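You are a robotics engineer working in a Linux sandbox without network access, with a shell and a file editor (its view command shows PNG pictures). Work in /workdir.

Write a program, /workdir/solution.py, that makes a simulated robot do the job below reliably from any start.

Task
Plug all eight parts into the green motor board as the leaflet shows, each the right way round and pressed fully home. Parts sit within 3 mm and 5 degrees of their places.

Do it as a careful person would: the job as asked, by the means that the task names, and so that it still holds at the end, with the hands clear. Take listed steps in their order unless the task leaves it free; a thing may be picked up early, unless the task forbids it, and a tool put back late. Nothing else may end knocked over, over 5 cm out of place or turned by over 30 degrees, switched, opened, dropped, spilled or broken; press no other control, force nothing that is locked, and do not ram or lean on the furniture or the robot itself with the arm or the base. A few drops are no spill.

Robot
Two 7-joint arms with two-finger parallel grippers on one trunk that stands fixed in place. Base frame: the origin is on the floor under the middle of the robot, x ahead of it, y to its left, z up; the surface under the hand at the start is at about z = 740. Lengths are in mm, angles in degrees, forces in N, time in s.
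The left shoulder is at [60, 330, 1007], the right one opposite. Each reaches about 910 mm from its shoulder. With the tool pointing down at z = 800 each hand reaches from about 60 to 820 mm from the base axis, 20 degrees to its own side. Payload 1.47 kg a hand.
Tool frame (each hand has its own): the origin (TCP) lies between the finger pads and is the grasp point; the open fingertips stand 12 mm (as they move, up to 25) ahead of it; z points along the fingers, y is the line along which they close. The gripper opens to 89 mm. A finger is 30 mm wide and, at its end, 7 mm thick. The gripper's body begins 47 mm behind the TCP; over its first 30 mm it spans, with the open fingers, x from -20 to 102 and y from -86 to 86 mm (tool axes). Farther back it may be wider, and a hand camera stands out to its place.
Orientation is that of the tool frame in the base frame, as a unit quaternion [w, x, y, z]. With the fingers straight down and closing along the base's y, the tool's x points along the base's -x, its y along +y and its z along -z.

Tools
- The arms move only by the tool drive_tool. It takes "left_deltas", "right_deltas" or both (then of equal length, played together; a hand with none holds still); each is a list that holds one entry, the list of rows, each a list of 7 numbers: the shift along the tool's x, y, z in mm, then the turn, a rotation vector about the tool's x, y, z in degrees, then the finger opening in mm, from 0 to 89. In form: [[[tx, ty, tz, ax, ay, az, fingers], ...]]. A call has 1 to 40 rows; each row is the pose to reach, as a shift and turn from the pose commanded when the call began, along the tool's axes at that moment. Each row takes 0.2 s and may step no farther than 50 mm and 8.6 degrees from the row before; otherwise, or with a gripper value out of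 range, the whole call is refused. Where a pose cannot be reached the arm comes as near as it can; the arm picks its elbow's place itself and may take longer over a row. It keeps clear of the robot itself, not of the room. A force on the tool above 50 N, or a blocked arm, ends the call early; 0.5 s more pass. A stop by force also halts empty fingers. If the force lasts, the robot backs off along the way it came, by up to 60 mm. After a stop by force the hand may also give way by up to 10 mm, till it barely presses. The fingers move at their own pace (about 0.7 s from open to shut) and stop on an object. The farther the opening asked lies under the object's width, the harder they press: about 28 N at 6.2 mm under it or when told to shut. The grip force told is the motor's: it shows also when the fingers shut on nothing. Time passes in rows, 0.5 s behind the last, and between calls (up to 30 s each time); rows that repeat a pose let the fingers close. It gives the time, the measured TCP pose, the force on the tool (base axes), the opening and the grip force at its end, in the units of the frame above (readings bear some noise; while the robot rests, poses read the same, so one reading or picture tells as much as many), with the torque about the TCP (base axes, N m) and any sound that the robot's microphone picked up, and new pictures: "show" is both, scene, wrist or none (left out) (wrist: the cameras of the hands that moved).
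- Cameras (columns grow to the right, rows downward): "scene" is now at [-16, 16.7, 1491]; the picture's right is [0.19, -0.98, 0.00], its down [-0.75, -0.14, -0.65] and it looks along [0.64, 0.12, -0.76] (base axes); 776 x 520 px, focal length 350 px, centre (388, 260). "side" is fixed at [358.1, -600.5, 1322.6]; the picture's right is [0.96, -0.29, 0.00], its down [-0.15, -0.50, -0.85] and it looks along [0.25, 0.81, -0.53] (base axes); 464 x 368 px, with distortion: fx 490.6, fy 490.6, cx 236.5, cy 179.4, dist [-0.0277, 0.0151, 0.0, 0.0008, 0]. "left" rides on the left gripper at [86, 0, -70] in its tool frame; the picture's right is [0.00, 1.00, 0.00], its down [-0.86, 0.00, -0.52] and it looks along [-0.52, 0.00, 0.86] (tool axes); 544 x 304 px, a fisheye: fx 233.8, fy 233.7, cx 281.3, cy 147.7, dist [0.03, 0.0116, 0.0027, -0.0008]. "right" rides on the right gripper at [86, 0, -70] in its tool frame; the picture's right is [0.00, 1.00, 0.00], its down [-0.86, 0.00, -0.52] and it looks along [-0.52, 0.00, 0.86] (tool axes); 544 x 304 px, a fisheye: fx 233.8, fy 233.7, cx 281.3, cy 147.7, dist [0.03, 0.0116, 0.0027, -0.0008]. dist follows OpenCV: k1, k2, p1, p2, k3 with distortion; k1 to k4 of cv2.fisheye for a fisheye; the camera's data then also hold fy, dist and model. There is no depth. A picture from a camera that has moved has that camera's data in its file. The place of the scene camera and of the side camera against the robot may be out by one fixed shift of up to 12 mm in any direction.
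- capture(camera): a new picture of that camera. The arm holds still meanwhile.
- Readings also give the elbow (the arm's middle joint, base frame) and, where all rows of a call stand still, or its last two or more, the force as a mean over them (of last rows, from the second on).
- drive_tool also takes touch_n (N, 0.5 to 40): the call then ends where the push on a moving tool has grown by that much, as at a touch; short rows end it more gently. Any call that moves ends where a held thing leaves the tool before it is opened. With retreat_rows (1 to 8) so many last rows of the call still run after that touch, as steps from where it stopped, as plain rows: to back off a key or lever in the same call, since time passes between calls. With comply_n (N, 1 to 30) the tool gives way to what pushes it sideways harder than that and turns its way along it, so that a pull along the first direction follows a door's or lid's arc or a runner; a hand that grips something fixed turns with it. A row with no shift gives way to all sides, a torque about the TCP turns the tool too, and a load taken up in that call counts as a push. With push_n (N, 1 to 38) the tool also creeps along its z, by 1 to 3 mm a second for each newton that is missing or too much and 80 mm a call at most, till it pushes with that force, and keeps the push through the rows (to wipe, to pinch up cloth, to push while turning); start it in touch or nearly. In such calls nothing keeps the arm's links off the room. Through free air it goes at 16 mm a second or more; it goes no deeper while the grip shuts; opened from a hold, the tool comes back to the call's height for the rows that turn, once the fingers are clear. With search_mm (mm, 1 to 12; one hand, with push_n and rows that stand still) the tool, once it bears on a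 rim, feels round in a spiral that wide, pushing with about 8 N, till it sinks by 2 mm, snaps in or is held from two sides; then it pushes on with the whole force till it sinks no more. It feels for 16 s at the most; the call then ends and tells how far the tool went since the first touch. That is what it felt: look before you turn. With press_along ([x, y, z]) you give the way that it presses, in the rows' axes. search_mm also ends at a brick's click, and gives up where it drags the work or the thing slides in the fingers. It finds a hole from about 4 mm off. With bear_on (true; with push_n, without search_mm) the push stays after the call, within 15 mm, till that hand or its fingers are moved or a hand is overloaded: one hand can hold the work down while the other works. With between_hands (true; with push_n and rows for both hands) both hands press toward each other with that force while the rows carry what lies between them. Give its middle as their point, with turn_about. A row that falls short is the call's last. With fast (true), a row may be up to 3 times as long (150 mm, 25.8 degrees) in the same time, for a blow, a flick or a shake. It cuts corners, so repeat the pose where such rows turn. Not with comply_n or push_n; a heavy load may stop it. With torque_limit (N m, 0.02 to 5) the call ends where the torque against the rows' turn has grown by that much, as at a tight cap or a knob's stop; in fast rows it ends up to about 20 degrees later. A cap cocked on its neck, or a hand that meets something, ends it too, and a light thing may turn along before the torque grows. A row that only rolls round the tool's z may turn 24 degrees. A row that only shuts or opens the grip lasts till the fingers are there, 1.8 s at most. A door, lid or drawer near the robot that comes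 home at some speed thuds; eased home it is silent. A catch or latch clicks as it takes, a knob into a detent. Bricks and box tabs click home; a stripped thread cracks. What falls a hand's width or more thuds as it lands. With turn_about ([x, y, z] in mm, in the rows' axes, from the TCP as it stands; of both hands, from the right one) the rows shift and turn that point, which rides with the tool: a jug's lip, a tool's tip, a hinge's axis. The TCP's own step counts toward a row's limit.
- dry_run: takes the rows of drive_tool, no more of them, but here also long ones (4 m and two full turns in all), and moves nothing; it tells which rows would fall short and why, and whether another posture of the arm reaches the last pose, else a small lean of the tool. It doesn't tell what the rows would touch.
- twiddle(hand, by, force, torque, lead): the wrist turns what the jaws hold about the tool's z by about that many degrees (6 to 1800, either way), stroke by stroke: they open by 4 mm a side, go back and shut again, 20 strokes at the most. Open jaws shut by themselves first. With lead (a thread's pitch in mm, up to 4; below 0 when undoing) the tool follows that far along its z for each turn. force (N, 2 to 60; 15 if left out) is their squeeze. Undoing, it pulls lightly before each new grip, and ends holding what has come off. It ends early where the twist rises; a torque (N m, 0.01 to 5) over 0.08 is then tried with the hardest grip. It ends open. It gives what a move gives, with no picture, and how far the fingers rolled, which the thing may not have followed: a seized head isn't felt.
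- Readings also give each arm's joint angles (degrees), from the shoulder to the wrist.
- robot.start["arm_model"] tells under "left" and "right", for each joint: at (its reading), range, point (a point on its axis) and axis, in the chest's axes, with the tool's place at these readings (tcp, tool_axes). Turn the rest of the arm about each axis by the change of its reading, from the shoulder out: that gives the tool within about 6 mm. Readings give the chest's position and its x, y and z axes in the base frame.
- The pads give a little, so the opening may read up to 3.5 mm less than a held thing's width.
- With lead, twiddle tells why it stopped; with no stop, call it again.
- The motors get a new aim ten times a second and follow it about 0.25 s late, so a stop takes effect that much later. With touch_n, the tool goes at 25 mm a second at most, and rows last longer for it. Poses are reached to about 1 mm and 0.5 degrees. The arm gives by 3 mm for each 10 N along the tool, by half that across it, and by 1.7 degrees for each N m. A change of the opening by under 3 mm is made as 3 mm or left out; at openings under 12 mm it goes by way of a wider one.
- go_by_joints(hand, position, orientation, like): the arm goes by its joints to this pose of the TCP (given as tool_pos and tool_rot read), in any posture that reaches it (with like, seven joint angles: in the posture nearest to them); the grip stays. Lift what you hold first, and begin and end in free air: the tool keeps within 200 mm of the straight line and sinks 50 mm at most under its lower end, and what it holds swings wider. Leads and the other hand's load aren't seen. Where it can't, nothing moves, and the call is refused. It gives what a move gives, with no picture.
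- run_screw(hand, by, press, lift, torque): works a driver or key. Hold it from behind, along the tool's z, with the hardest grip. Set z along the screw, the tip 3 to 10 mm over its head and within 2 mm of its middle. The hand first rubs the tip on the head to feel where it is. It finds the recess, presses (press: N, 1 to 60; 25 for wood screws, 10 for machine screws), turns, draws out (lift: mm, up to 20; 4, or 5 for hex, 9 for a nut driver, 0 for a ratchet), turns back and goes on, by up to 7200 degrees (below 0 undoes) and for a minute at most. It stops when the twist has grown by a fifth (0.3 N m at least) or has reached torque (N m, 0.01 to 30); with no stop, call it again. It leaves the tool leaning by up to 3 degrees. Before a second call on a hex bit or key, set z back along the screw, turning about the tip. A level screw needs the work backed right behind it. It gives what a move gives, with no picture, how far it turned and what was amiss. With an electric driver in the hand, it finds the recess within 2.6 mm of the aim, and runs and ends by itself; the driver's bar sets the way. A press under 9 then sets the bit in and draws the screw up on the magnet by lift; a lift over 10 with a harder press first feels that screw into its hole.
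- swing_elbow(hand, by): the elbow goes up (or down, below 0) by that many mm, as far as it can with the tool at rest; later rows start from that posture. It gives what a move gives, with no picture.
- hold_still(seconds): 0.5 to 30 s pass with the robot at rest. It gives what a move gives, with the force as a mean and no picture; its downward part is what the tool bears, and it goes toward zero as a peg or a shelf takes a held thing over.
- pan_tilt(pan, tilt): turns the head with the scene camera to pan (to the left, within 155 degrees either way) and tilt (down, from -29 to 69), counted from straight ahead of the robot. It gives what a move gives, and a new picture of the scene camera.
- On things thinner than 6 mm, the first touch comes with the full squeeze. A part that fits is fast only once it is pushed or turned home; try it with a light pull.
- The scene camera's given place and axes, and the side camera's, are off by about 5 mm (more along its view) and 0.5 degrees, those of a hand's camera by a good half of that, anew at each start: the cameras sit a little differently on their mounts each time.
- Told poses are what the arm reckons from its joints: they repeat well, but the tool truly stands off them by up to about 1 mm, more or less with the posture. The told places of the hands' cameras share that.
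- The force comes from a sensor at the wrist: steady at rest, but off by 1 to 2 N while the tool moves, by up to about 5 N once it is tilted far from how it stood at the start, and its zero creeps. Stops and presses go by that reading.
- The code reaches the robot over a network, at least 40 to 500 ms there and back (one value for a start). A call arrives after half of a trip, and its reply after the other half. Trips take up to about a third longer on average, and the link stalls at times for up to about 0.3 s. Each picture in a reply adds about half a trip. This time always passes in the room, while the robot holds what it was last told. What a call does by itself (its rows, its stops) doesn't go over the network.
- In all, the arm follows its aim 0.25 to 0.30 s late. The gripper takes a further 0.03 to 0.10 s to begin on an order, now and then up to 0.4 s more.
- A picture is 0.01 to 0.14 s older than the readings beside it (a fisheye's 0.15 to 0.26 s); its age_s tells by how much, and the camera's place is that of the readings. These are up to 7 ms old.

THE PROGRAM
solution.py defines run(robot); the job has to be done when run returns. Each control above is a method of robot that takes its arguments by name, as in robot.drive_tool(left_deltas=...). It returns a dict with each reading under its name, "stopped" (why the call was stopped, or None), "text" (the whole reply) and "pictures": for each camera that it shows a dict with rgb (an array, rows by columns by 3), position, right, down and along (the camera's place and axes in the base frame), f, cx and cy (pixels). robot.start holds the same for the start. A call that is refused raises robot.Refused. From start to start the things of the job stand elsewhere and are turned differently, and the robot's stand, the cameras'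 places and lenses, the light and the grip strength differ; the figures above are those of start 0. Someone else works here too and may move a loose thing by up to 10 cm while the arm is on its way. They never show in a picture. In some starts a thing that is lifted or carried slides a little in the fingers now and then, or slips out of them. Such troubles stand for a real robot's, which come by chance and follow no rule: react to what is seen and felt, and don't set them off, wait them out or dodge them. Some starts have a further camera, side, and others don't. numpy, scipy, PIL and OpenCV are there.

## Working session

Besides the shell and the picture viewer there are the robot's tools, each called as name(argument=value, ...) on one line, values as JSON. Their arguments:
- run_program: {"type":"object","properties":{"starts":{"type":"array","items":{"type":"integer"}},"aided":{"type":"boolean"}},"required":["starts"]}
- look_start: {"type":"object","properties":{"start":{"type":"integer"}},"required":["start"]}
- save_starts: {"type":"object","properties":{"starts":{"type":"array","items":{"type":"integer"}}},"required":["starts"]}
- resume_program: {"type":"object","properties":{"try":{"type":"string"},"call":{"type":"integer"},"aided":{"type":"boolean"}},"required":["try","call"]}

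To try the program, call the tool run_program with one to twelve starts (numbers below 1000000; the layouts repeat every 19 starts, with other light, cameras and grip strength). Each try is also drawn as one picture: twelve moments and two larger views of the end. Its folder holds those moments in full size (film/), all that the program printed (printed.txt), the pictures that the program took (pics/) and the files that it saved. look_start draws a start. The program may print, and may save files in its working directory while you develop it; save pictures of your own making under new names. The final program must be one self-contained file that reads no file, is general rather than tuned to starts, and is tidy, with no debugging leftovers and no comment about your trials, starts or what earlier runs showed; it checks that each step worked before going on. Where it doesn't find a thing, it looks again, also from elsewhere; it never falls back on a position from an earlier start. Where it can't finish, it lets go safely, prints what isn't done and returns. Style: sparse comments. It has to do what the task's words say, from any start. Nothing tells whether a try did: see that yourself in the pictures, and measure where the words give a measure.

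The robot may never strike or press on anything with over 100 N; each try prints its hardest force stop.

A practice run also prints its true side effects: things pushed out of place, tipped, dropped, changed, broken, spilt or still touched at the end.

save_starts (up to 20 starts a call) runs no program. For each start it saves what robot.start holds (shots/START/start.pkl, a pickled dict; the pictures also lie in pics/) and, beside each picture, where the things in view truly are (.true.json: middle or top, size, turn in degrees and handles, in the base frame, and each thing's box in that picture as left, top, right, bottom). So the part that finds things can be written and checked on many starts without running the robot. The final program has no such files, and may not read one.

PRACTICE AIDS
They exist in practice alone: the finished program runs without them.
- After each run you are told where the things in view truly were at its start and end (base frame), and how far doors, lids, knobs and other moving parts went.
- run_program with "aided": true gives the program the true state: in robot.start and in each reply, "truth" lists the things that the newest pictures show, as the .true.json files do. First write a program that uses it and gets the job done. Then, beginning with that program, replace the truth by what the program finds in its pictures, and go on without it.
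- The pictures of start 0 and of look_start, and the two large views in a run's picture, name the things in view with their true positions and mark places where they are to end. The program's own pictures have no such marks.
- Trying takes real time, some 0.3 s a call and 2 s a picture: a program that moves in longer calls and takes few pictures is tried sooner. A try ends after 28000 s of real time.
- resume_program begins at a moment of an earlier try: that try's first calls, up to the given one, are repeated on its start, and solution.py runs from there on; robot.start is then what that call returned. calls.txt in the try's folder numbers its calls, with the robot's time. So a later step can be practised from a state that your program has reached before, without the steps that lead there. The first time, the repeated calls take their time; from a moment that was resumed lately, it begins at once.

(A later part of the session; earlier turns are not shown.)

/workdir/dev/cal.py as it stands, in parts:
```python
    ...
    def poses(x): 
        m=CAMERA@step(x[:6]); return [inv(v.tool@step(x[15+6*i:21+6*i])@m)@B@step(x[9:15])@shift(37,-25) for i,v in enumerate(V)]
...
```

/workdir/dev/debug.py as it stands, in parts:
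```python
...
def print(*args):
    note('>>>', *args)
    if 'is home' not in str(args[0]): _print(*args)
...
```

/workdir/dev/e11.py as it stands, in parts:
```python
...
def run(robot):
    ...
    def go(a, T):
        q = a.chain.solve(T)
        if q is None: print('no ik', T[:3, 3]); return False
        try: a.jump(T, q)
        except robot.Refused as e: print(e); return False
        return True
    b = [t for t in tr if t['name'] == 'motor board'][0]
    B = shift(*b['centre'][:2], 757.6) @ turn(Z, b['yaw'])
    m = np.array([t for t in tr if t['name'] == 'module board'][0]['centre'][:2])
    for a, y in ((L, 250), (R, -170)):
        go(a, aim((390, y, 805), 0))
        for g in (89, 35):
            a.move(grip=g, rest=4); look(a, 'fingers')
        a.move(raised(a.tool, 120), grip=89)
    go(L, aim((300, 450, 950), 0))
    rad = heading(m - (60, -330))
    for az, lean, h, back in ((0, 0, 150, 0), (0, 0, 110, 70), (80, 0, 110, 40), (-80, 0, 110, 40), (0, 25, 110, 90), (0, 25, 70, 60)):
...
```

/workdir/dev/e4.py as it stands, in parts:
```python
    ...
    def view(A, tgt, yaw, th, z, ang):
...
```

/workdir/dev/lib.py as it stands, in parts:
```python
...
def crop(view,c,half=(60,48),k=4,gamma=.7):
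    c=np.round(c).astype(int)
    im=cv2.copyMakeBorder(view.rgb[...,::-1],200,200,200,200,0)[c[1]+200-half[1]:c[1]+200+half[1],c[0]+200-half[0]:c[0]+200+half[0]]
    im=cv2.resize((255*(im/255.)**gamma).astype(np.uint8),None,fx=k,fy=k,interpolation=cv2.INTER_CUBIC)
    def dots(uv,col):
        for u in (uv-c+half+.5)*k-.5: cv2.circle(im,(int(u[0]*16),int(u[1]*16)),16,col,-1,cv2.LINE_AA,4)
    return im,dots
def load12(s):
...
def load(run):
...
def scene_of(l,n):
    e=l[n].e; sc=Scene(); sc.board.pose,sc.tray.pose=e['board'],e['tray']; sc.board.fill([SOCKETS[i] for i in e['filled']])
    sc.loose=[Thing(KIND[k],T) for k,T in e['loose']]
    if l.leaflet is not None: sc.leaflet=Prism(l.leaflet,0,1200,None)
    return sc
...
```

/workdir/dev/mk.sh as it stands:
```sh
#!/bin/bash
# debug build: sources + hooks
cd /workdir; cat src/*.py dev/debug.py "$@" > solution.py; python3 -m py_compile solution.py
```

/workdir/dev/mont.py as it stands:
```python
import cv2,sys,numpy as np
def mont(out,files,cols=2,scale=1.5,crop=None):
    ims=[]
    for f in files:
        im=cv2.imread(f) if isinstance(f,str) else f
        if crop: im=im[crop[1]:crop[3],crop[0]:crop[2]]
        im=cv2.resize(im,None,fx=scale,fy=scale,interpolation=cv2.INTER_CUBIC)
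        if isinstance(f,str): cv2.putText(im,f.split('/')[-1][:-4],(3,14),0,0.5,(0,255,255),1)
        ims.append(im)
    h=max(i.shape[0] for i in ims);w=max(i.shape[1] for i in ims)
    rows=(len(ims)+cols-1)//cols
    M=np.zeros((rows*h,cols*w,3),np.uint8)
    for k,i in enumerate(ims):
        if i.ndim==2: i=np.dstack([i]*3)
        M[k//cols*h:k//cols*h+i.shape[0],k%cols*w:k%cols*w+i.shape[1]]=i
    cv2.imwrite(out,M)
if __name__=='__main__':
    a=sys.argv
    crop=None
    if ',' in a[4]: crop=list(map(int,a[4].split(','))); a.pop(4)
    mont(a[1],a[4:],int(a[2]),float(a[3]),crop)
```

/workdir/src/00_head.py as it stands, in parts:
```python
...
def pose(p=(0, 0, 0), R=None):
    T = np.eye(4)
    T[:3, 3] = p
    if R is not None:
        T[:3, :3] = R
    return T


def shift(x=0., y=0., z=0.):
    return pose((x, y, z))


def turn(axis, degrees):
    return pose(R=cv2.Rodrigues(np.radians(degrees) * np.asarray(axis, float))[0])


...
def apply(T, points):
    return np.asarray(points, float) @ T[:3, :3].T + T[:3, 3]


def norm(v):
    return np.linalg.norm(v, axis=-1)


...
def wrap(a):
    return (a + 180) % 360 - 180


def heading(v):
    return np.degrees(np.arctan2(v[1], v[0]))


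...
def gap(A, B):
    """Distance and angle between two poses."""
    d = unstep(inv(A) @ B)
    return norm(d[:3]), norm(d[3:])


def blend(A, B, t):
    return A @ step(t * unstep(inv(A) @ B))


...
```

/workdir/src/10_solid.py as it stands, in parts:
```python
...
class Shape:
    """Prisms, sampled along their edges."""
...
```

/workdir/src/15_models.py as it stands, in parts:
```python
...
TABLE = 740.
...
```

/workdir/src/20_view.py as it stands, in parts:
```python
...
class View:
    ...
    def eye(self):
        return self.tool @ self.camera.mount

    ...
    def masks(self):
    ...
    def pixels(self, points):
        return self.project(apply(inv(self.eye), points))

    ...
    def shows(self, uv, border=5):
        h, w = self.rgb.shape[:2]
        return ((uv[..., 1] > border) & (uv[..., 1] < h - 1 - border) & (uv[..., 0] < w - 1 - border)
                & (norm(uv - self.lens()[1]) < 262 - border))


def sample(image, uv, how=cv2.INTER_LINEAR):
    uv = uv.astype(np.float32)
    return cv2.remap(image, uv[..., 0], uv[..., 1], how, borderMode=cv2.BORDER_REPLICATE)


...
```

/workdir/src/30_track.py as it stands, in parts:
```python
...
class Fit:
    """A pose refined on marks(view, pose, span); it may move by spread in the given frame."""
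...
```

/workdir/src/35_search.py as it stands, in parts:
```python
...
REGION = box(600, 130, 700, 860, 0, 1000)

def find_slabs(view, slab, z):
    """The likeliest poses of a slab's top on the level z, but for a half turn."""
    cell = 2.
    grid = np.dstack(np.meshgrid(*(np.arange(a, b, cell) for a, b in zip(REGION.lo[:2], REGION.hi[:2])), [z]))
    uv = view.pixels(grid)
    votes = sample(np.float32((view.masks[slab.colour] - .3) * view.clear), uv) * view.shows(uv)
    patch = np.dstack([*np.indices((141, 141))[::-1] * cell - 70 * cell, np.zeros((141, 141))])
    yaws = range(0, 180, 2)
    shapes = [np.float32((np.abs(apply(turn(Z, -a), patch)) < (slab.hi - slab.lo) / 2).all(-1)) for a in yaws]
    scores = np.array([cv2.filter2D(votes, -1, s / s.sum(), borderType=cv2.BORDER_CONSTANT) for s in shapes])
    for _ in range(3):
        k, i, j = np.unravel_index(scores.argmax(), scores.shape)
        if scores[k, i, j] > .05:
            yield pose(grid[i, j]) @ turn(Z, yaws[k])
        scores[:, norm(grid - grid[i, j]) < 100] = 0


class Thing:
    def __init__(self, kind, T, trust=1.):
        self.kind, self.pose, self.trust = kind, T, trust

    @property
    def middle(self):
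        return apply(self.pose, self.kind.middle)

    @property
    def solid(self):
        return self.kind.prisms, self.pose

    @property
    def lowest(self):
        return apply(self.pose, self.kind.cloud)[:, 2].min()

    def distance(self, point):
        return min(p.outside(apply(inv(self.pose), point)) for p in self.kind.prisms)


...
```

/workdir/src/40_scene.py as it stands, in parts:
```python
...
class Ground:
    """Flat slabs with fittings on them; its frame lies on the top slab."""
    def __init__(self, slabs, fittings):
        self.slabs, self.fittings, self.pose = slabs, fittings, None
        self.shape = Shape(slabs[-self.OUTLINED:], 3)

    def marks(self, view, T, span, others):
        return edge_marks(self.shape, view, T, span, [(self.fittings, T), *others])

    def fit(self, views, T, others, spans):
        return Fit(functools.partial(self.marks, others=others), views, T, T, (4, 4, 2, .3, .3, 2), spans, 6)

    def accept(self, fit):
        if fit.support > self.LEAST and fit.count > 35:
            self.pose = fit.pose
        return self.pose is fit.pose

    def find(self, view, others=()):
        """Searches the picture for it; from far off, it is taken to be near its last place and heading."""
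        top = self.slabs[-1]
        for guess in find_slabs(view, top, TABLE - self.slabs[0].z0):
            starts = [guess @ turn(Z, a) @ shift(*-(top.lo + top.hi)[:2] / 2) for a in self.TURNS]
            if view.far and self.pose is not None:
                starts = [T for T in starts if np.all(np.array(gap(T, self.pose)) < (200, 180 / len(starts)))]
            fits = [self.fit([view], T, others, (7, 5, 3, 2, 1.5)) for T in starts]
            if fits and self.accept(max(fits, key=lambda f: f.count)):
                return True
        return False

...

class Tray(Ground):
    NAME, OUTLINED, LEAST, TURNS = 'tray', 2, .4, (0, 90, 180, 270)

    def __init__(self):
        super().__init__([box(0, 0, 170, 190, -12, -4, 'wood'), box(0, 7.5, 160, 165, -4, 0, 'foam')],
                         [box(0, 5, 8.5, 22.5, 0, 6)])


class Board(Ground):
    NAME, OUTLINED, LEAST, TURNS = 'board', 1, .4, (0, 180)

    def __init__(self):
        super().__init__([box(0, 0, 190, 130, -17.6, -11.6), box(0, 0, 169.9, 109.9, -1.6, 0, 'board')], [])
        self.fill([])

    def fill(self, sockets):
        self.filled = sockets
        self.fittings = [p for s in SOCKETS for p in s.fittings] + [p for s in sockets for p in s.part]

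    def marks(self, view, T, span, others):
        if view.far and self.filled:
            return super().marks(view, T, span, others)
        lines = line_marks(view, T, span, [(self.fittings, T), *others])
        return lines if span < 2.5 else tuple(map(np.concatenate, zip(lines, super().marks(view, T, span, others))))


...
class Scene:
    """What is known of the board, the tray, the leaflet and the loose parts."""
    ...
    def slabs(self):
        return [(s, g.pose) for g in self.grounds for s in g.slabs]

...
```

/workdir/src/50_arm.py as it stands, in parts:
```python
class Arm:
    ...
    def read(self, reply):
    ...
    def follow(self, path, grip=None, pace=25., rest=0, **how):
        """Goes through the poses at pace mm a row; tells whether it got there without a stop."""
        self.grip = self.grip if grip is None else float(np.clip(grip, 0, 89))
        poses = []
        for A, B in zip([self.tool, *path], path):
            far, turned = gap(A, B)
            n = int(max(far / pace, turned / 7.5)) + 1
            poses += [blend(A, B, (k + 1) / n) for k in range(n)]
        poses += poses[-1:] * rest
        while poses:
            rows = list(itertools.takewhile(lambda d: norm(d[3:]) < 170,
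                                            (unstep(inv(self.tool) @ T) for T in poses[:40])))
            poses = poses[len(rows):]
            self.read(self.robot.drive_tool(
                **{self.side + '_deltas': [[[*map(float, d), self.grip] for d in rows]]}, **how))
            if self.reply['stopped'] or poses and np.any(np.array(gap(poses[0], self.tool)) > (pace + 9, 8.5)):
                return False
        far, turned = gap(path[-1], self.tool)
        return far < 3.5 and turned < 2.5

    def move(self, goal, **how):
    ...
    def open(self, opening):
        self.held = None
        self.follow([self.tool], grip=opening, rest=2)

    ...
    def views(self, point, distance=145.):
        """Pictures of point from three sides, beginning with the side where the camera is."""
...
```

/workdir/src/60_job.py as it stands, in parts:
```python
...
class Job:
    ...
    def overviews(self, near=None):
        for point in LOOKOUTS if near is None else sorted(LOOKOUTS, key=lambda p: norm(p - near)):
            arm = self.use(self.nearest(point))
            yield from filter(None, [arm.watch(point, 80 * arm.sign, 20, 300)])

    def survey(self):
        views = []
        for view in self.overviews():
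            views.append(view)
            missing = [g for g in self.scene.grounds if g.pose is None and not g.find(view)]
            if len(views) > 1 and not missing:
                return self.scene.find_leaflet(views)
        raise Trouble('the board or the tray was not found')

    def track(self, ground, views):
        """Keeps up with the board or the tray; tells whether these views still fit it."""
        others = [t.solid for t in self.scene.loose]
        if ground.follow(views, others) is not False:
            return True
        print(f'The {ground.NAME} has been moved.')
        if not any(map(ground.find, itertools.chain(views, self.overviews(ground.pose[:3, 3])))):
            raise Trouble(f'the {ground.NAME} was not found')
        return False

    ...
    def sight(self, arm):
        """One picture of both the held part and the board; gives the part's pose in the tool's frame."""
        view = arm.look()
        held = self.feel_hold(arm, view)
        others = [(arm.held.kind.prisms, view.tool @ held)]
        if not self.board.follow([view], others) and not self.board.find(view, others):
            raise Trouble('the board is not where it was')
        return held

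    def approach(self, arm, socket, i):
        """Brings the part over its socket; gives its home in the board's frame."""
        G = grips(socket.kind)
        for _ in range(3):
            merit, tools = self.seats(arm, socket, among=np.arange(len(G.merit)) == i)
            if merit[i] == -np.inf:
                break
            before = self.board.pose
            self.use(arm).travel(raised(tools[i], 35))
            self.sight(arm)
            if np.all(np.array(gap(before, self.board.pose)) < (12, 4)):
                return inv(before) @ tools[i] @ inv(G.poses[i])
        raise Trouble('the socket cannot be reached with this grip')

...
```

```bash
cd /workdir && cat > dev/t4.py <<'E'
from lib import *
ims=[]
for run,n in (('016_start8',90),('016_start17',90),('016_start17',91),('016_start14',164)):
    l=load(run); v=l[n]; sc=scene_of(l,n); g=sc.board
    print(run,n,g.pose[:3,3],heading(g.pose[:,0]),[ (t['centre'],t['yaw']) for t in v.truth if t['name']=='motor board'])
    for T in find_slabs(v,g.slabs[-1],TABLE-g.slabs[0].z0): print('   guess',T[:3,3],heading(T[:,0]))
    im,dots=crop(v,v.pixels(g.pose[:3,3]),(100,80),3)
    m=Ground.marks(g,v,g.pose,3,())
    dots(v.pixels(apply(g.pose,m[0])),(0,0,255))
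    f=g.fit([v],g.pose,(),(7,5,3,2,1.5)); print('   fit',f.moved,f.support,f.count)
    ims.append(im)
cv2.imwrite('v/a.png',np.vstack([np.hstack(ims[:2]),np.hstack(ims[2:])]))
E
python3 dev/t4.py
```

```text
016_start8 90 [598.08 235.82 757.29] -33.10845009706022 [([598.0, 236.0, 759.0], -33.0)]
   fit [-0.32  0.55  0.89  0.41  0.22  0.09] 0.9152542372881356 162
016_start17 90 [542.46 212.06 757.79] -15.332102700131474 [([543.0, 213.0, 759.0], -15.0)]
   guess [534.  216.  757.6] 164.0
   fit [-2.83  0.74 12.25 -1.29 -1.59  0.37] 0.9130434782608695 168
016_start17 91 [542.46 212.06 757.79] -15.332102700131474 [([543.0, 213.0, 759.0], -15.0)]
   guess [520.  220.  757.6] 164.0
   fit [-2.22  0.81 12.46 -1.39 -1.51  0.32] 0.9565217391304348 176
016_start14 164 [506.74  45.65 760.41] 74.32017021288117 [([505.0, 44.0, 759.0], 75.0)]
   fit [-1.74  1.34  3.41 -1.05  1.42  0.09] 0.9788732394366197 139
```

View /workdir/v/a.png

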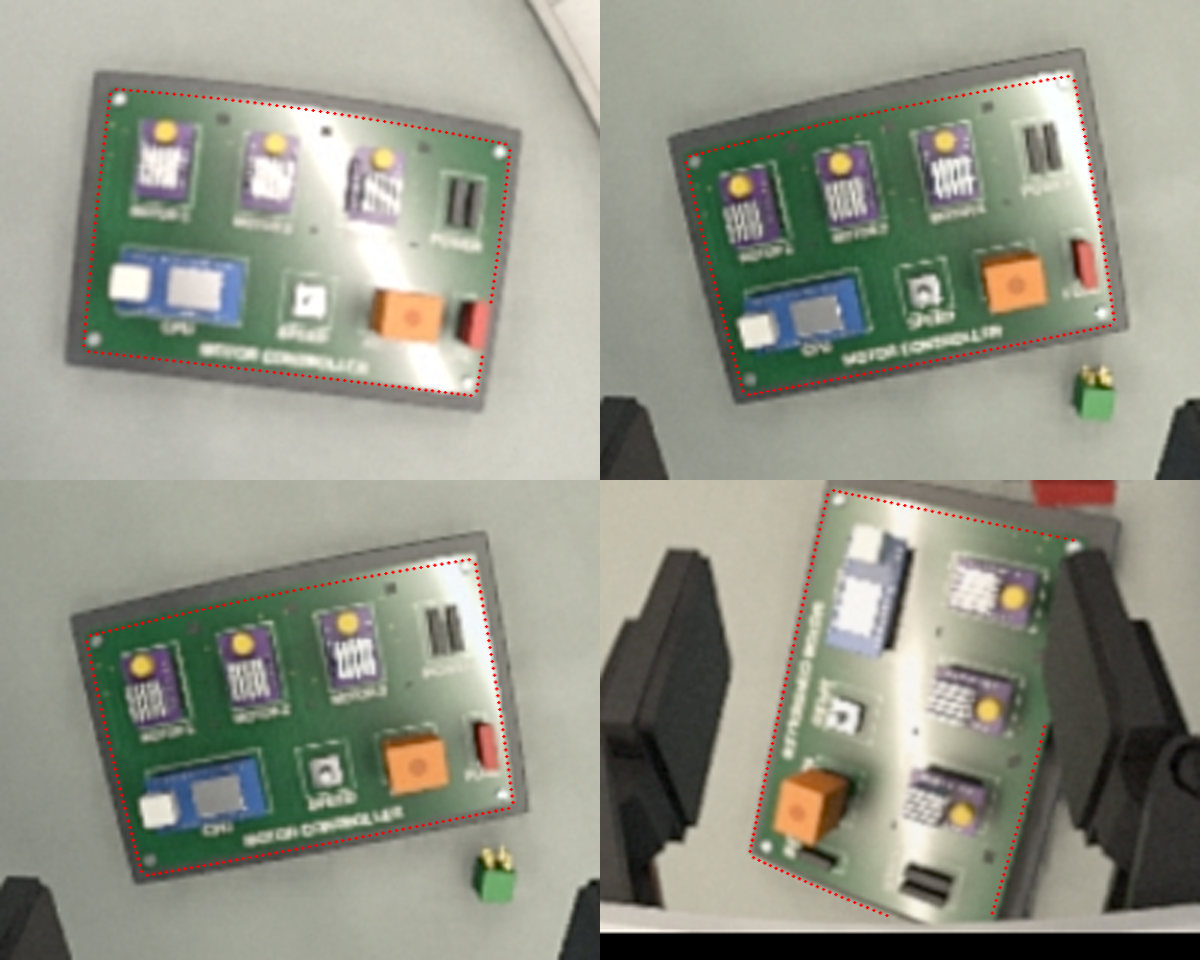

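```bash
cd /workdir && python3 - <<'E'
p='src/35_search.py'; s=open(p).read()
old=s[s.index("def find_slabs"):s.index("class Thing:")]
new='''def find_slabs(view, slabs):
    """The likeliest poses of a slab that lies on a wider one, but for a half turn."""
    cell, yaws, scores, foot = 3., range(0, 180, 2), 0, TABLE - slabs[0].z0
    grid = np.dstack(np.meshgrid(*(np.arange(a, b, cell) for a, b in zip(REGION.lo[:2], REGION.hi[:2])), [foot]))
    patch = np.dstack([*(np.indices((91, 91))[::-1] - 45) * cell, np.zeros((91, 91))])
    wide, top = (np.float32([(np.abs(apply(turn(Z, -a), patch)) < (s.hi - s.lo) / 2).all(-1) for a in yaws])
                 for s in slabs)
    for slab, shapes in zip(slabs, (wide - top, top)):
        uv = view.pixels(grid + slab.z1 * Z)
        votes = sample(np.float32(view.masks[slab.colour] & view.clear), uv) * view.shows(uv)
        shares = np.array([cv2.filter2D(votes, -1, s / s.sum(), borderType=cv2.BORDER_CONSTANT) for s in shapes])
        scores = scores + np.log(np.abs(shares) + .02)
    for _ in range(3):
        k, i, j = np.unravel_index(scores.argmax(), scores.shape)
        if scores[k, i, j] > -3.5:
            yield pose(grid[i, j]) @ turn(Z, yaws[k])
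        scores[:, norm(grid - grid[i, j]) < 100] = -np.inf


'''
s=s.replace(old,new); open(p,'w').write(s)
p='src/40_scene.py'; s=open(p).read()
s=s.replace("find_slabs(view, top, TABLE - self.slabs[0].z0)","find_slabs(view, self.slabs)")
s=s.replace("Shape(slabs[-self.OUTLINED:], 3)","Shape(slabs, 3)")
s=s.replace("NAME, OUTLINED, LEAST, TURNS = 'tray', 2, .4, ","NAME, TURNS = 'tray', ").replace("NAME, OUTLINED, LEAST, TURNS = 'board', 1, .4, ","NAME, TURNS = 'board', ")
s=s.replace("fit.support > self.LEAST","fit.support > .4")
s=s.replace("""        return Fit(functools.partial(self.marks, others=others), views, T, T, (4, 4, 2, .3, .3, 2), spans, 6)""",
"""        spread = (4, 4, .1, .02, .02, 2) if views[0].far else (4, 4, 2, .3, .3, 2)
        return Fit(functools.partial(self.marks, others=others), views, T, T, spread, spans, 6)""")
open(p,'w').write(s)
E
cat > dev/t3.py <<'E'
from lib import *
import time
def tr(v,name):
    t=[t for t in v.truth or [] if t['name']==name]
    return t and (np.array(t[0]['centre']),t[0]['yaw'])
def rep(g,v,ok):
    t=tr(v,'motor board' if g.NAME=='board' else 'module board')
    if not t: return 'notruth %s'%ok
    return '%s %s'%(ok,np.r_[(g.pose[:2,3]-t[0][:2]),wrap(heading(g.pose[:,0])-t[1])].round(1) if ok else 'dist %.0f'%norm(t[0][:2]-v.eye[:2,3]))
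for run in ('016_start17','016_start8','016_start14','013_start0'):
    l=load(run); prev=None
    for n in range(1,l.n+1):
        e=l.log[n-1]
        if e['tool'][2,3]<860 or e['board'] is None: continue
        v=l[n]
        if not v.far: continue
        out=[]
        for gi in (0,1):
            sc=scene_of(l,n); g=sc.grounds[gi]; P=g.pose
            if P is None or norm((P-v.tool)[:2,3])>150: continue
            g.pose=P@shift(60,-50)@turn(Z,20); t0=time.time(); ok=g.find(v)
            print(run,n,g.NAME,len(sc.board.filled),rep(g,v,ok),round(time.time()-t0,1))
for s in (0,6,7,8,13,14,15,16):
    vs,_=load12(s)
    for n,v in enumerate(vs):
        if v.far:
            sc=Scene(); print(s,n,v.tag,' | '.join(rep(g,v,g.find(v)) for g in sc.grounds))
E
export OMP_NUM_THREADS=1 OPENBLAS_NUM_THREADS=1; python3 dev/t3.py
```

```text
016_start17 9 tray 0 True [ 0.8 -1.5  0. ] 0.7
016_start17 21 tray 1 True [ 0.4 -1.2  0.1] 0.6
016_start17 90 board 6 True [-6.8  3.1 -0.3] 0.6
016_start17 91 board 6 True [ 0.6  1.1 -0.2] 0.7
016_start17 92 board 6 True [-0.7  1.1 -0.2] 0.6
016_start17 94 tray 6 True [1.  1.4 0. ] 0.6
016_start8 9 tray 0 True [ 1.7 -0.3  0.1] 0.7
016_start8 21 tray 1 True [ 1.   0.1 -0. ] 0.7
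016_start8 90 board 6 True [ 0.2  0.6 -0.1] 0.7
016_start8 91 board 6 True [ 0.1  0.5 -0.1] 0.8
016_start8 92 board 6 True [-0.6  0.4 -0. ] 0.7
016_start8 93 tray 6 True [ 0.2 -1.7  0. ] 0.6
016_start8 96 tray 6 True [ 1.1 -0.1  0.1] 0.8
016_start8 97 tray 6 True [0.8 1.4 0.1] 0.7
016_start8 99 tray 6 True [ 1.1 -0.   0.2] 0.7
016_start8 103 tray 6 True [ 0.9 -0.5  0. ] 0.7
016_start8 107 tray 6 True [ 1.3 -0.2  0.1] 0.7
016_start8 111 tray 6 True [ 1.  -0.1  0.1] 0.7
016_start8 115 tray 6 True [ 0.9 -0.7  0.1] 0.7
016_start14 9 tray 0 True [ 0.9  1.2 -0.7] 0.7
016_start14 87 tray 1 True [ 1.8  1.5 -0.7] 0.7
016_start14 140 board 5 False dist 95 0.7
016_start14 164 board 5 False dist 112 0.6
016_start14 165 board 5 False dist 180 0.6
016_start14 166 board 5 False dist 146 0.7
016_start14 167 board 5 False dist 153 0.6
013_start0 7 tray 0 True [-0.7 -0.6  0.2] 0.6
013_start0 24 tray 1 True [ 0.1 -0.6  0.2] 0.7
0 4 tray False dist 188 | True [-0.  -0.   0.2]
0 8 tray True [-0.5 -1.2  0.2] | True [ 0.1 -0.   0.1]
6 4 tray True [-0.3  1.1  0.7] | True [ 1.5  0.8 -0. ]
6 8 tray True [ 2.3 -0.   0.2] | True [ 1.8  0.4 -0.2]
6 10 board True [ 0.1 -0.   0.4] | True [ -9.4 -10.6  89.9]
7 4 tray False dist 254 | True [-0.2  0.5 -0.1]
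7 8 tray True [0.8 0.6 0.4] | True [-0.   0.4 -0.1]
7 10 board True [0.6 0.4 0.2] | True [-0.3  0.  -0.1]
8 4 tray True [-0.3 -0.4 -0.2] | True [0.5 0.4 0. ]
8 8 tray True [-1.1 -2.8 -2.7] | True [0.2 0.7 0.1]
13 4 tray True [-0.6 -0.9 -0.3] | True [-0.2 -0.4 -0.1]
13 8 tray False dist 246 | True [ 0.1 -0.1 -0.1]
13 10 board True [ 1.  -0.4 -0.2] | True [-10.8 -10.7  89.5]
14 4 tray True [2.2 3.5 0.3] | True [ 2.2  0.9 -0.7]
14 10 board True [-0.2  0.5  0.3] | True [ -1.   -1.8 179.5]
15 4 tray True [0.4 1.4 0.6] | True [0.3 1.4 0. ]
15 8 tray True [-0.1  1.5  0.7] | True [0.1 1.5 0.1]
15 10 board True [-0.  -0.9  0.3] | True [-1.3 -0.9 -0.2]
16 4 tray True [ 0.8  0.1 -0.1] | True [ 0.1  0.5 -0.1]
16 8 tray False dist 284 | True [ 0.1  0.5 -0. ]
16 10 board True [-0.1  0.   0.2] | True [  4.5 -10.5  90.2]
```

```bash
cd /workdir && python3 - <<'E'
p='src/40_scene.py'; s=open(p).read()
old=s[s.index("    def accept(self, fit):"):s.index("class Tray(Ground):")]
new='''    def accept(self, fits):
        fit = max((f for f in fits if f.support > .4 and f.count > 35), key=lambda f: f.count, default=None)
        if fit:
            self.pose = fit.pose
        return bool(fit)

    def find(self, *views, others=()):
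        """Searches pictures for it; from far off, it is taken to be near its last place and heading."""
        top, fits = self.slabs[-1], []
        for view in views:
            for guess, yaw in itertools.product(find_slabs(view, self.slabs), self.TURNS):
                T = guess @ turn(Z, yaw) @ shift(*-(top.lo + top.hi)[:2] / 2)
                if not view.far or self.pose is None or close(T, self.pose, 200, 180 / len(self.TURNS)):
                    fits.append(self.fit([view], T, others, (7, 7, 5, 3, 2, 1.5)))
        return self.accept(fits)

    def follow(self, views, others=()):
        """Tells whether the views show it at or near its place; None if they hardly show that place."""
        fit = self.fit(views, self.pose, others, (6, 4, 3, 2, 1.5))
        return None if fit.sought < 80 else self.accept([fit])


'''
s=s.replace(old,new); open(p,'w').write(s)
p='src/00_head.py'; s=open(p).read()
s=s.replace('''def blend(A, B, t):''','''def close(A, B, distance, degrees=np.inf):
    far, turned = gap(A, B)
    return far < distance and turned < degrees


def blend(A, B, t):''')
open(p,'w').write(s)
p='src/60_job.py'; s=open(p).read()
s=s.replace('''            missing = [g for g in self.scene.grounds if g.pose is None and not g.find(view)]
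            if len(views) > 1 and not missing:
''','''            if len(views) > 1 and all([g.pose is not None or g.find(*views[-2:]) for g in self.scene.grounds]):
''')
s=s.replace("if not any(map(ground.find, itertools.chain(views, self.overviews(ground.pose[:3, 3])))):","if not ground.find(*views) and not any(map(ground.find, self.overviews(ground.pose[:3, 3]))):")
s=s.replace("self.board.find(view, others)","self.board.find(view, others=others)")
s=s.replace("if np.all(np.array(gap(before, self.board.pose)) < (12, 4)):","if close(before, self.board.pose, 12, 4):")
open(p,'w').write(s)
p='src/50_arm.py'; s=open(p).read()
s=s.replace("or poses and np.any(np.array(gap(poses[0], self.tool)) > (pace + 9, 8.5)):","or poses and not close(poses[0], self.tool, pace + 9, 8.5):")
s=s.replace('''        far, turned = gap(path[-1], self.tool)
        return far < 3.5 and turned < 2.5
''','''        return close(path[-1], self.tool, 3.5, 2.5)
''')
open(p,'w').write(s)
E
cat > dev/t4.py <<'E'
from lib import *
ims=[]
for run,n in (('016_start14',140),('016_start14',164),('016_start14',165),('016_start14',166)):
    l=load(run); v=l[n]; sc=scene_of(l,n); g=sc.board
    print(run,n,g.pose[:3,3],heading(g.pose[:,0]),[ (t['centre'],t['yaw']) for t in v.truth if t['name']=='motor board'])
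    for T in find_slabs(v,g.slabs): print('   guess',T[:3,3],heading(T[:,0]))
    im=v.rgb[...,::-1].copy(); m=im.copy(); m[v.masks['board']]=(0,255,0); m[v.masks['black']]=(255,0,0); m[~v.clear]//=3
    ims.append(np.hstack([im,m]))
cv2.imwrite('v/a.png',np.vstack(ims))
E
python3 dev/t4.py
```

```text
016_start14 140 [505.37  44.64 757.57] 74.5395613526187 [([505.0, 44.0, 759.0], 75.0)]
   guess [ 844.  -105.   757.6] 170.0
   guess [844.    0.  757.6] 84.0
   guess [883.   93.  757.6] 68.0
016_start14 164 [506.74  45.65 760.41] 74.32017021288117 [([505.0, 44.0, 759.0], 75.0)]
   guess [835.  -39.  757.6] 88.0
   guess [ 832.  -141.   757.6] 90.0
016_start14 165 [506.74  45.65 760.41] 74.32017021288117 [([505.0, 44.0, 759.0], 75.0)]
   guess [847.  -93.  757.6] 178.0
   guess [862.    6.  757.6] 94.0
016_start14 166 [506.74  45.65 760.41] 74.32017021288117 [([505.0, 44.0, 759.0], 75.0)]
   guess [841.  -48.  757.6] 82.0
   guess [ 856.  -147.   757.6] 86.0
```

View /workdir/v/a.png

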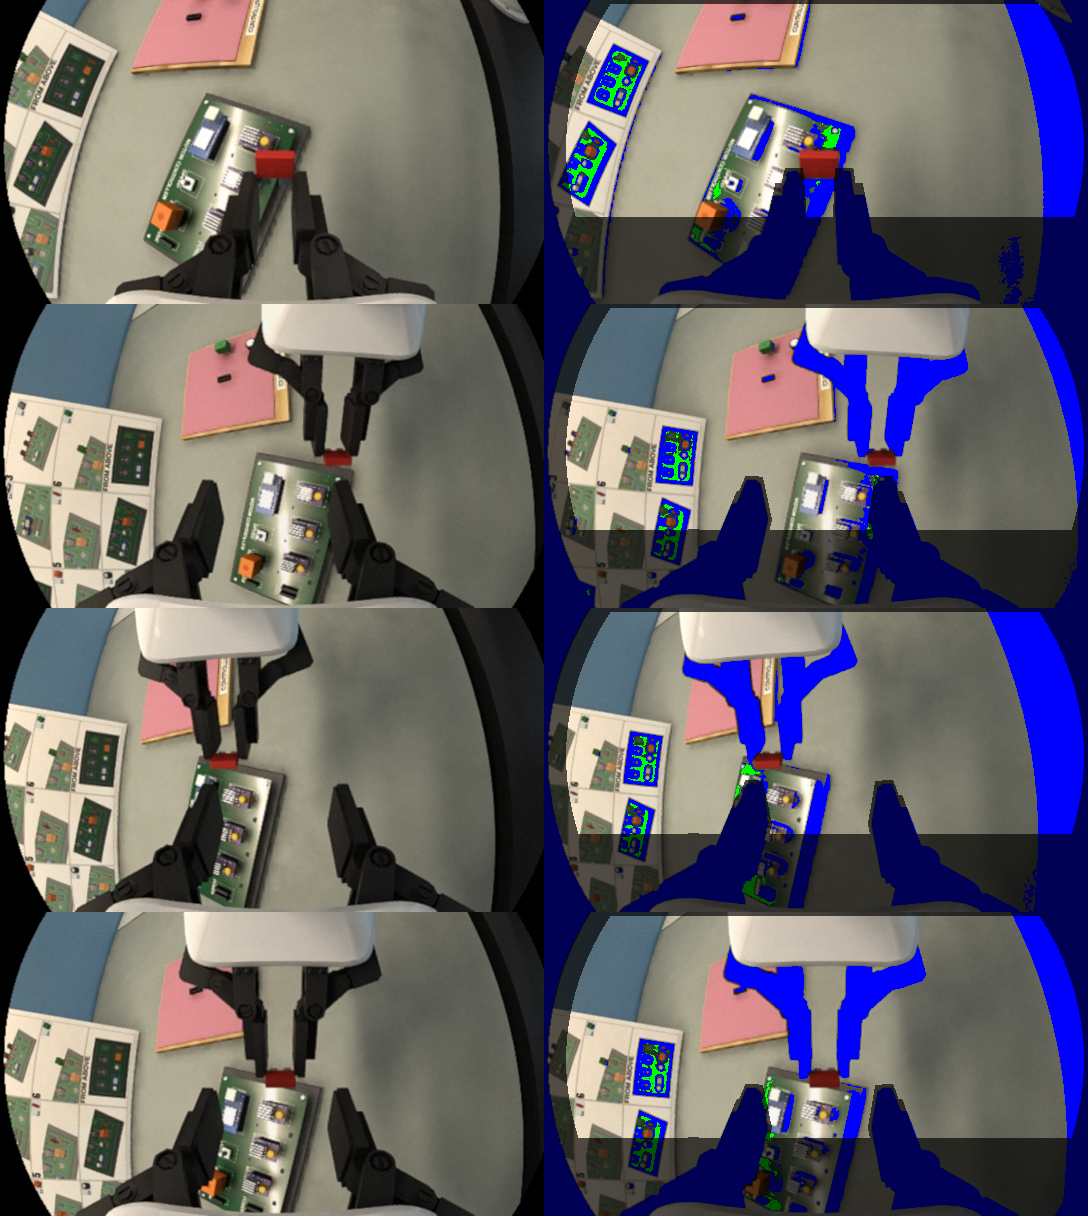

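```bash
cd /workdir && dev/mk.sh
```

```text
(no output)
```

run_program(starts=[1,2,3,4], aided=true)

```text
start 1: the program ran to its end; ended at 1208 s after 490 calls; force stops 2, the hardest at 64 N; side effects: mc relay is still touched; picture: runs/020_start1/film.png
truly, at the start (base frame, mm): motor board middle [593.0, 179.0, 759.0], turned 94.0 degrees; processor module middle [553.0, -66.0, 762.0], turned 171.0 degrees; motor driver middle [653.0, -25.0, 763.0], turned -90.0 degrees; motor driver middle [653.0, -80.0, 763.0], turned -90.0 degrees; motor driver middle [653.0, -135.0, 763.0], turned -90.0 degrees; relay middle [600.0, -25.0, 767.0], turned -90.0 degrees; fuse middle [600.0, -80.0, 762.0], turned -90.0 degrees; terminal plug middle [578.0, -109.0, 759.0], turned -11.0 degrees; speed knob middle [547.0, -122.0, 760.0], turned -90.0 degrees; module board middle [595.0, -80.0, 749.0], turned -90.0 degrees
truly, at the end (base frame, mm): motor board middle [593.0, 178.0, 759.0], turned 94.0 degrees; processor module middle [620.0, 134.0, 770.0], turned 94.0 degrees; motor driver middle [567.0, 203.0, 771.0], turned 94.0 degrees; motor driver middle [569.0, 161.0, 771.0], turned 94.0 degrees; motor driver middle [572.0, 119.0, 771.0], turned 94.0 degrees; relay middle [120.0, 55.0, 749.0], turned 39.0 degrees; fuse middle [600.0, -80.0, 762.0], turned -90.0 degrees; terminal plug middle [578.0, -109.0, 759.0], turned -3.0 degrees; speed knob middle [547.0, -122.0, 760.0], turned -90.0 degrees
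seat processor module False 26.5
press processor module True 3.5280783327511998 -1.4858246763172929 21.2
seat motor driver True 16.2
seat motor driver True 18.9
seat motor driver True 25.0
Trying again: the relay slipped out.
Trying again: the relay has been moved.
Trying again: the relay slipped out.
Trying again: the left hand cannot see that place.
Trying again: the left hand cannot see that place.
Trying again: the left hand cannot see that place.
Trying again: the left hand cannot see that place.
Trying again: the left hand was held up.
Trying again: no relay was found.
Trying again: no relay was found.
Trying again: no relay was found.
Trying again: no relay was found.
Trying again: no relay was found.
Trying again: no relay was found.
Stopped: the relay could not be plugged in.
filled 4 calls 490 pics 137 cpu 134

start 2: the program ran to its end; ended at 1517 s after 590 calls; force stops 1, the hardest at 50 N; side effects: none; picture: runs/020_start2/film.png
truly, at the start (base frame, mm): motor board middle [587.0, 228.0, 759.0], turned -132.0 degrees; processor module middle [549.0, 17.0, 762.0], turned -93.0 degrees; motor driver middle [656.0, 24.0, 763.0], turned -93.0 degrees; motor driver middle [639.0, -44.0, 763.0], turned -7.0 degrees; motor driver middle [650.0, -85.0, 763.0], turned -93.0 degrees; relay middle [603.0, 27.0, 767.0], turned -93.0 degrees; fuse middle [586.0, -51.0, 754.0], turned -91.0 degrees; terminal plug middle [597.0, -83.0, 762.0], turned -93.0 degrees; speed knob middle [545.0, -67.0, 760.0], turned -93.0 degrees; module board middle [595.0, -28.0, 749.0], turned -93.0 degrees
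truly, at the end (base frame, mm): motor board middle [588.0, 228.0, 759.0], turned -132.0 degrees; processor module middle [602.0, 279.0, 771.0], turned -132.0 degrees; motor driver middle [617.0, 223.0, 771.0], turned -132.0 degrees; motor driver middle [645.0, 254.0, 771.0], turned -132.0 degrees; motor driver middle [589.0, 192.0, 771.0], turned -133.0 degrees; relay middle [542.0, 214.0, 775.0], turned -132.0 degrees; fuse middle [521.0, 191.0, 770.0], turned 48.0 degrees; terminal plug middle [562.0, 163.0, 771.0], turned -133.0 degrees; speed knob middle [566.0, 240.0, 775.0], turned -11.0 degrees
seat processor module True 20.8
Trying again: the motor driver has shifted in the fingers.
seat motor driver True 26.9
seat motor driver True 14.1
Trying again: no motor driver was found.
seat motor driver True 29.1
seat relay False 25.6
press relay True 4.289898547584254 -0.016713388263383422 29.4
seat fuse True 13.7
press fuse False -0.2925135771161802 -0.10939666402316561 2.2
press fuse False -0.6801358528706611 -0.8557762226611203 1.6
seat terminal plug False 26.0
press terminal plug True 2.945730952194041 0.3154162725364813 1.8
seat speed knob False 25.8
press speed knob True 1.287761577922713 -0.2307429055636021 17.8
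filled 8 calls 590 pics 137 cpu 143

start 3: the program ran to its end; ended at 1370 s after 628 calls; force stops 2, the hardest at 50 N; side effects: none; picture: runs/020_start3/film.png
truly, at the start (base frame, mm): motor board middle [637.0, 213.0, 759.0], turned -36.0 degrees; processor module middle [597.0, -37.0, 762.0], turned -90.0 degrees; motor driver middle [703.0, -25.0, 763.0], turned -90.0 degrees; motor driver middle [703.0, -80.0, 763.0], turned -90.0 degrees; motor driver middle [703.0, -135.0, 763.0], turned -90.0 degrees; relay middle [650.0, -25.0, 767.0], turned -90.0 degrees; fuse middle [650.0, -80.0, 762.0], turned -90.0 degrees; terminal plug middle [650.0, -135.0, 762.0], turned -90.0 degrees; speed knob middle [597.0, -122.0, 760.0], turned -90.0 degrees; module board middle [645.0, -80.0, 749.0], turned -90.0 degrees
truly, at the end (base frame, mm): motor board middle [635.0, 213.0, 759.0], turned -37.0 degrees; processor module middle [583.0, 222.0, 771.0], turned -37.0 degrees; motor driver middle [637.0, 243.0, 771.0], turned -37.0 degrees; motor driver middle [604.0, 268.0, 771.0], turned -37.0 degrees; motor driver middle [671.0, 218.0, 771.0], turned -37.0 degrees; relay middle [654.0, 169.0, 775.0], turned -37.0 degrees; fuse middle [679.0, 150.0, 770.0], turned -37.0 degrees; terminal plug middle [703.0, 194.0, 771.0], turned -37.0 degrees; speed knob middle [626.0, 191.0, 775.0], turned -10.0 degrees
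seat processor module False 0.7
press processor module False 0.5868983978802751 -0.3239155722852729 45.0
press processor module False 1.4557843628160958 -1.0853893465097144 45.0
press processor module False 2.8508582881137414 0.04794642697231666 -0.1
seat processor module True 17.1
seat motor driver True 28.5
seat motor driver True 20.2
seat motor driver True 27.5
seat relay True 20.8
seat fuse True 11.0
seat terminal plug True 21.8
seat speed knob False 23.4
Trying again: the speed knob has shifted in the fingers.
seat speed knob False 23.2
Trying again: the speed knob has shifted in the fingers.
seat speed knob False 23.0
press speed knob True 1.1787803589991572 -0.17540727879611495 29.1
filled 8 calls 628 pics 146 cpu 153

start 4: the program ran to its end; ended at 1995 s after 1124 calls; force stops 0; side effects: none; picture: runs/020_start4/film.png
truly, at the start (base frame, mm): motor board middle [635.0, 103.0, 759.0], turned -131.0 degrees; processor module middle [547.0, -87.0, 762.0], turned -90.0 degrees; motor driver middle [643.0, -73.0, 763.0], turned -177.0 degrees; motor driver middle [653.0, -130.0, 763.0], turned -90.0 degrees; motor driver middle [639.0, -189.0, 763.0], turned 167.0 degrees; relay middle [600.0, -75.0, 767.0], turned -90.0 degrees; fuse middle [621.0, -136.0, 754.0], turned -93.0 degrees; terminal plug middle [600.0, -185.0, 762.0], turned -90.0 degrees; speed knob middle [547.0, -172.0, 760.0], turned -90.0 degrees; module board middle [595.0, -130.0, 749.0], turned -90.0 degrees
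truly, at the end (base frame, mm): motor board middle [630.0, 105.0, 759.0], turned -136.0 degrees; processor module middle [647.0, 155.0, 771.0], turned -136.0 degrees; motor driver middle [629.0, 69.0, 771.0], turned -136.0 degrees; motor driver middle [659.0, 99.0, 771.0], turned -136.0 degrees; motor driver middle [689.0, 128.0, 771.0], turned -136.0 degrees; relay middle [583.0, 93.0, 775.0], turned -136.0 degrees; fuse middle [561.0, 72.0, 770.0], turned -136.0 degrees; terminal plug middle [600.0, 42.0, 771.0], turned -136.0 degrees; speed knob middle [609.0, 119.0, 775.0], turned -64.0 degrees
seat processor module True 17.8
Trying again: the motor driver has been moved.
seat motor driver True 21.7
press motor driver False 0.3960323096171505 -0.21437933843549217 47.1
press motor driver False 0.40271501066737425 0.3951469629150779 2.0
press motor driver False 0.13031712402683215 0.1166988021287807 4.2
press motor driver False 0.15898634893990593 0.1476174893358575 4.9
press motor driver False 0.19064236862464412 0.5711832098137393 2.7
seat motor driver True 15.4
press motor driver False 0.4026597908680367 0.4997697373232768 3.1
press motor driver False 0.2917021988566999 -0.017852157130505475 45.6
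press motor driver False 0.3884173885366575 0.5523224559934761 3.7
press motor driver False 0.19969331393870782 -0.23314015564767487 45.3
press motor driver False 0.02558833146794015 0.2987098999093405 4.7
seat motor driver True 23.4
press motor driver False 0.6249773560389258 0.43161437354933696 5.4
press motor driver False -0.19187964949106284 -0.39277037946033033 45.4
press motor driver False 0.3213042502733181 0.019384740699479153 45.6
press motor driver False 0.19663518526854418 0.26691565823773544 3.0
press motor driver False -0.114528266573378 -0.5040590579394575 47.2
press motor driver False 0.051046247330872596 0.33615831354984493 3.0
press motor driver False 0.4163652031207068 -0.22320872981640605 46.6
press motor driver False 0.05731895702465284 0.4942988200347145 0.3
press motor driver False 0.23008919346593437 -0.3790418867013159 45.0
press motor driver False 0.23795817482558235 0.19557683461118813 3.3
press motor driver False 0.06652122845612318 -0.45819046335145686 45.8
press motor driver False 0.27823097664222374 0.3385955224478039 3.6
seat relay True 24.3
seat fuse True 18.9
seat terminal plug True 11.7
seat speed knob True 22.6
filled 8 calls 1124 pics 200 cpu 210
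```

```bash
cd /workdir; awk '/relay/{f=1} f' runs/020_start1/notes.txt | cut -c1-200 | head -70
```

```text
218  52 examine left relay ([600.2 -24.6 769.2] 0.62 1.12)
218  52 plans ((1.87 left insert) (1.11 left set_down))
220  53 pick [ 0.2 -0.2  0.2 -0.4 -0.  -0.3] 1.00 0.94
224  53 grasp 17.60 18.00 None [-0.1  0.7 -0.1 -0.   0.   0.3]
225  54     true-in-hand [ 0.2  0.2 -0.5] tilt 0 0
225  54 hold [ 0.1 -0. ] 0.92 135 free [-0.4 -0.1  3.  -0.  -2.5  0.1] 0.87 18.00
226  54 lift [ 0.1 -0.2 -0.2]
228  54 STOP stopped in row 4 (left hand): the held thing left the tool; the commanded pose is now the measured one
228  54 >>> Trying again: the relay slipped out.
236  57 examine left relay ([607.6  68.  752.1] 90.54 0.92)
236  57 plans ((-inf left insert) (-0.10 left set_down) (0.43 left pass_over) (-inf right insert) (-0.10 right set_down) (0.50 right pass_over))
243  60 examine right relay None
243  60 >>> Trying again: the relay has been moved.
245  60 plans ((1.27 left insert) (1.02 left set_down) (0.75 right insert) (1.05 right set_down))
246  60 jump right [ 370. -470.  940.] [-58. -28.  32. 144.  16.  61. -38.]
254  63 examine left relay ([684.7  49.1 751.6] 179.80 1.26)
254  63 plans ((-inf left insert) (-0.10 left set_down) (0.78 left pass_over))
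256  64 pick [ 0.   0.1 -0.2  0.1 -0.2 -1.3] 0.80 0.92
260  64 grasp 21.60 22.30 None [ 0.6  0.  -0.4  0.1 -0.3  0.3]
261  65     true-in-hand [ 0.3  0.3 -0.8] tilt 179 179
261  65 hold [-0.  -0.1] 0.89 118 free [-0.2 -0.1  3.3  0.1  4.8  0. ] 0.92 22.30
262  65 lift [ 0.1  0.1 -0.1]
266  65 STOP stopped in row 17 (left hand): the held thing left the tool; the commanded pose is now the measured one
266  65 SOUND heard: thud
266  65 >>> Trying again: the relay slipped out.
278  68 examine left relay None
282  70 >>> Trying again: the left hand cannot see that place.
285  70 jump left [370. 470. 940.] [ 15. -30. -36. 144. -19.  62.  -8.]
301  76 >>> Trying again: the left hand cannot see that place.
309  78 jump right [ 370. -470.  940.] [-48. -26.  22. 144.  11.  60. -34.]
320  82 >>> Trying again: the left hand cannot see that place.
323  82 jump left [370. 470. 940.] [-49. -26.  23. 144.  11.  60. -34.]
339  88 >>> Trying again: the left hand cannot see that place.
346  89 STOP stopped in row 19 (left hand): the force on the tool passed its limit at 64 N (the readings are from after the stop); the commanded pose is now the measured one
347  89 jump left [858. 295. 900.] [ -5.  59.  18.  46. -16.  57.   4.]
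349  89 STOP stopped in row 4 (left hand): the force on the tool passed its limit at 54 N (the readings are from after the stop); the commanded pose is now the measured one
349  89 >>> Trying again: the left hand was held up.
350  89   bear -2.52 [857.5 277.7 855.1] [-1.5  1.6  1.9]
358  91 jump right [ 370. -470.  940.] [-54. -27.  27. 145.  14.  60. -36.]
373  97 >>> Trying again: no relay was found.
395 105 >>> Trying again: no relay was found.
403 107 jump right [ 370. -470.  940.] [-53. -27.  26. 145.  14.  60. -36.]
418 113 >>> Trying again: no relay was found.
440 121 >>> Trying again: no relay was found.
448 123 jump right [ 370. -470.  940.] [-53. -27.  26. 144.  14.  61. -36.]
452 124 jump left [370. 470. 940.] [-45. -25.  19. 144.  10.  60. -33.]
464 129 >>> Trying again: no relay was found.
487 137 >>> Trying again: no relay was found.
489 137 >>> Stopped: the relay could not be plugged in.
```

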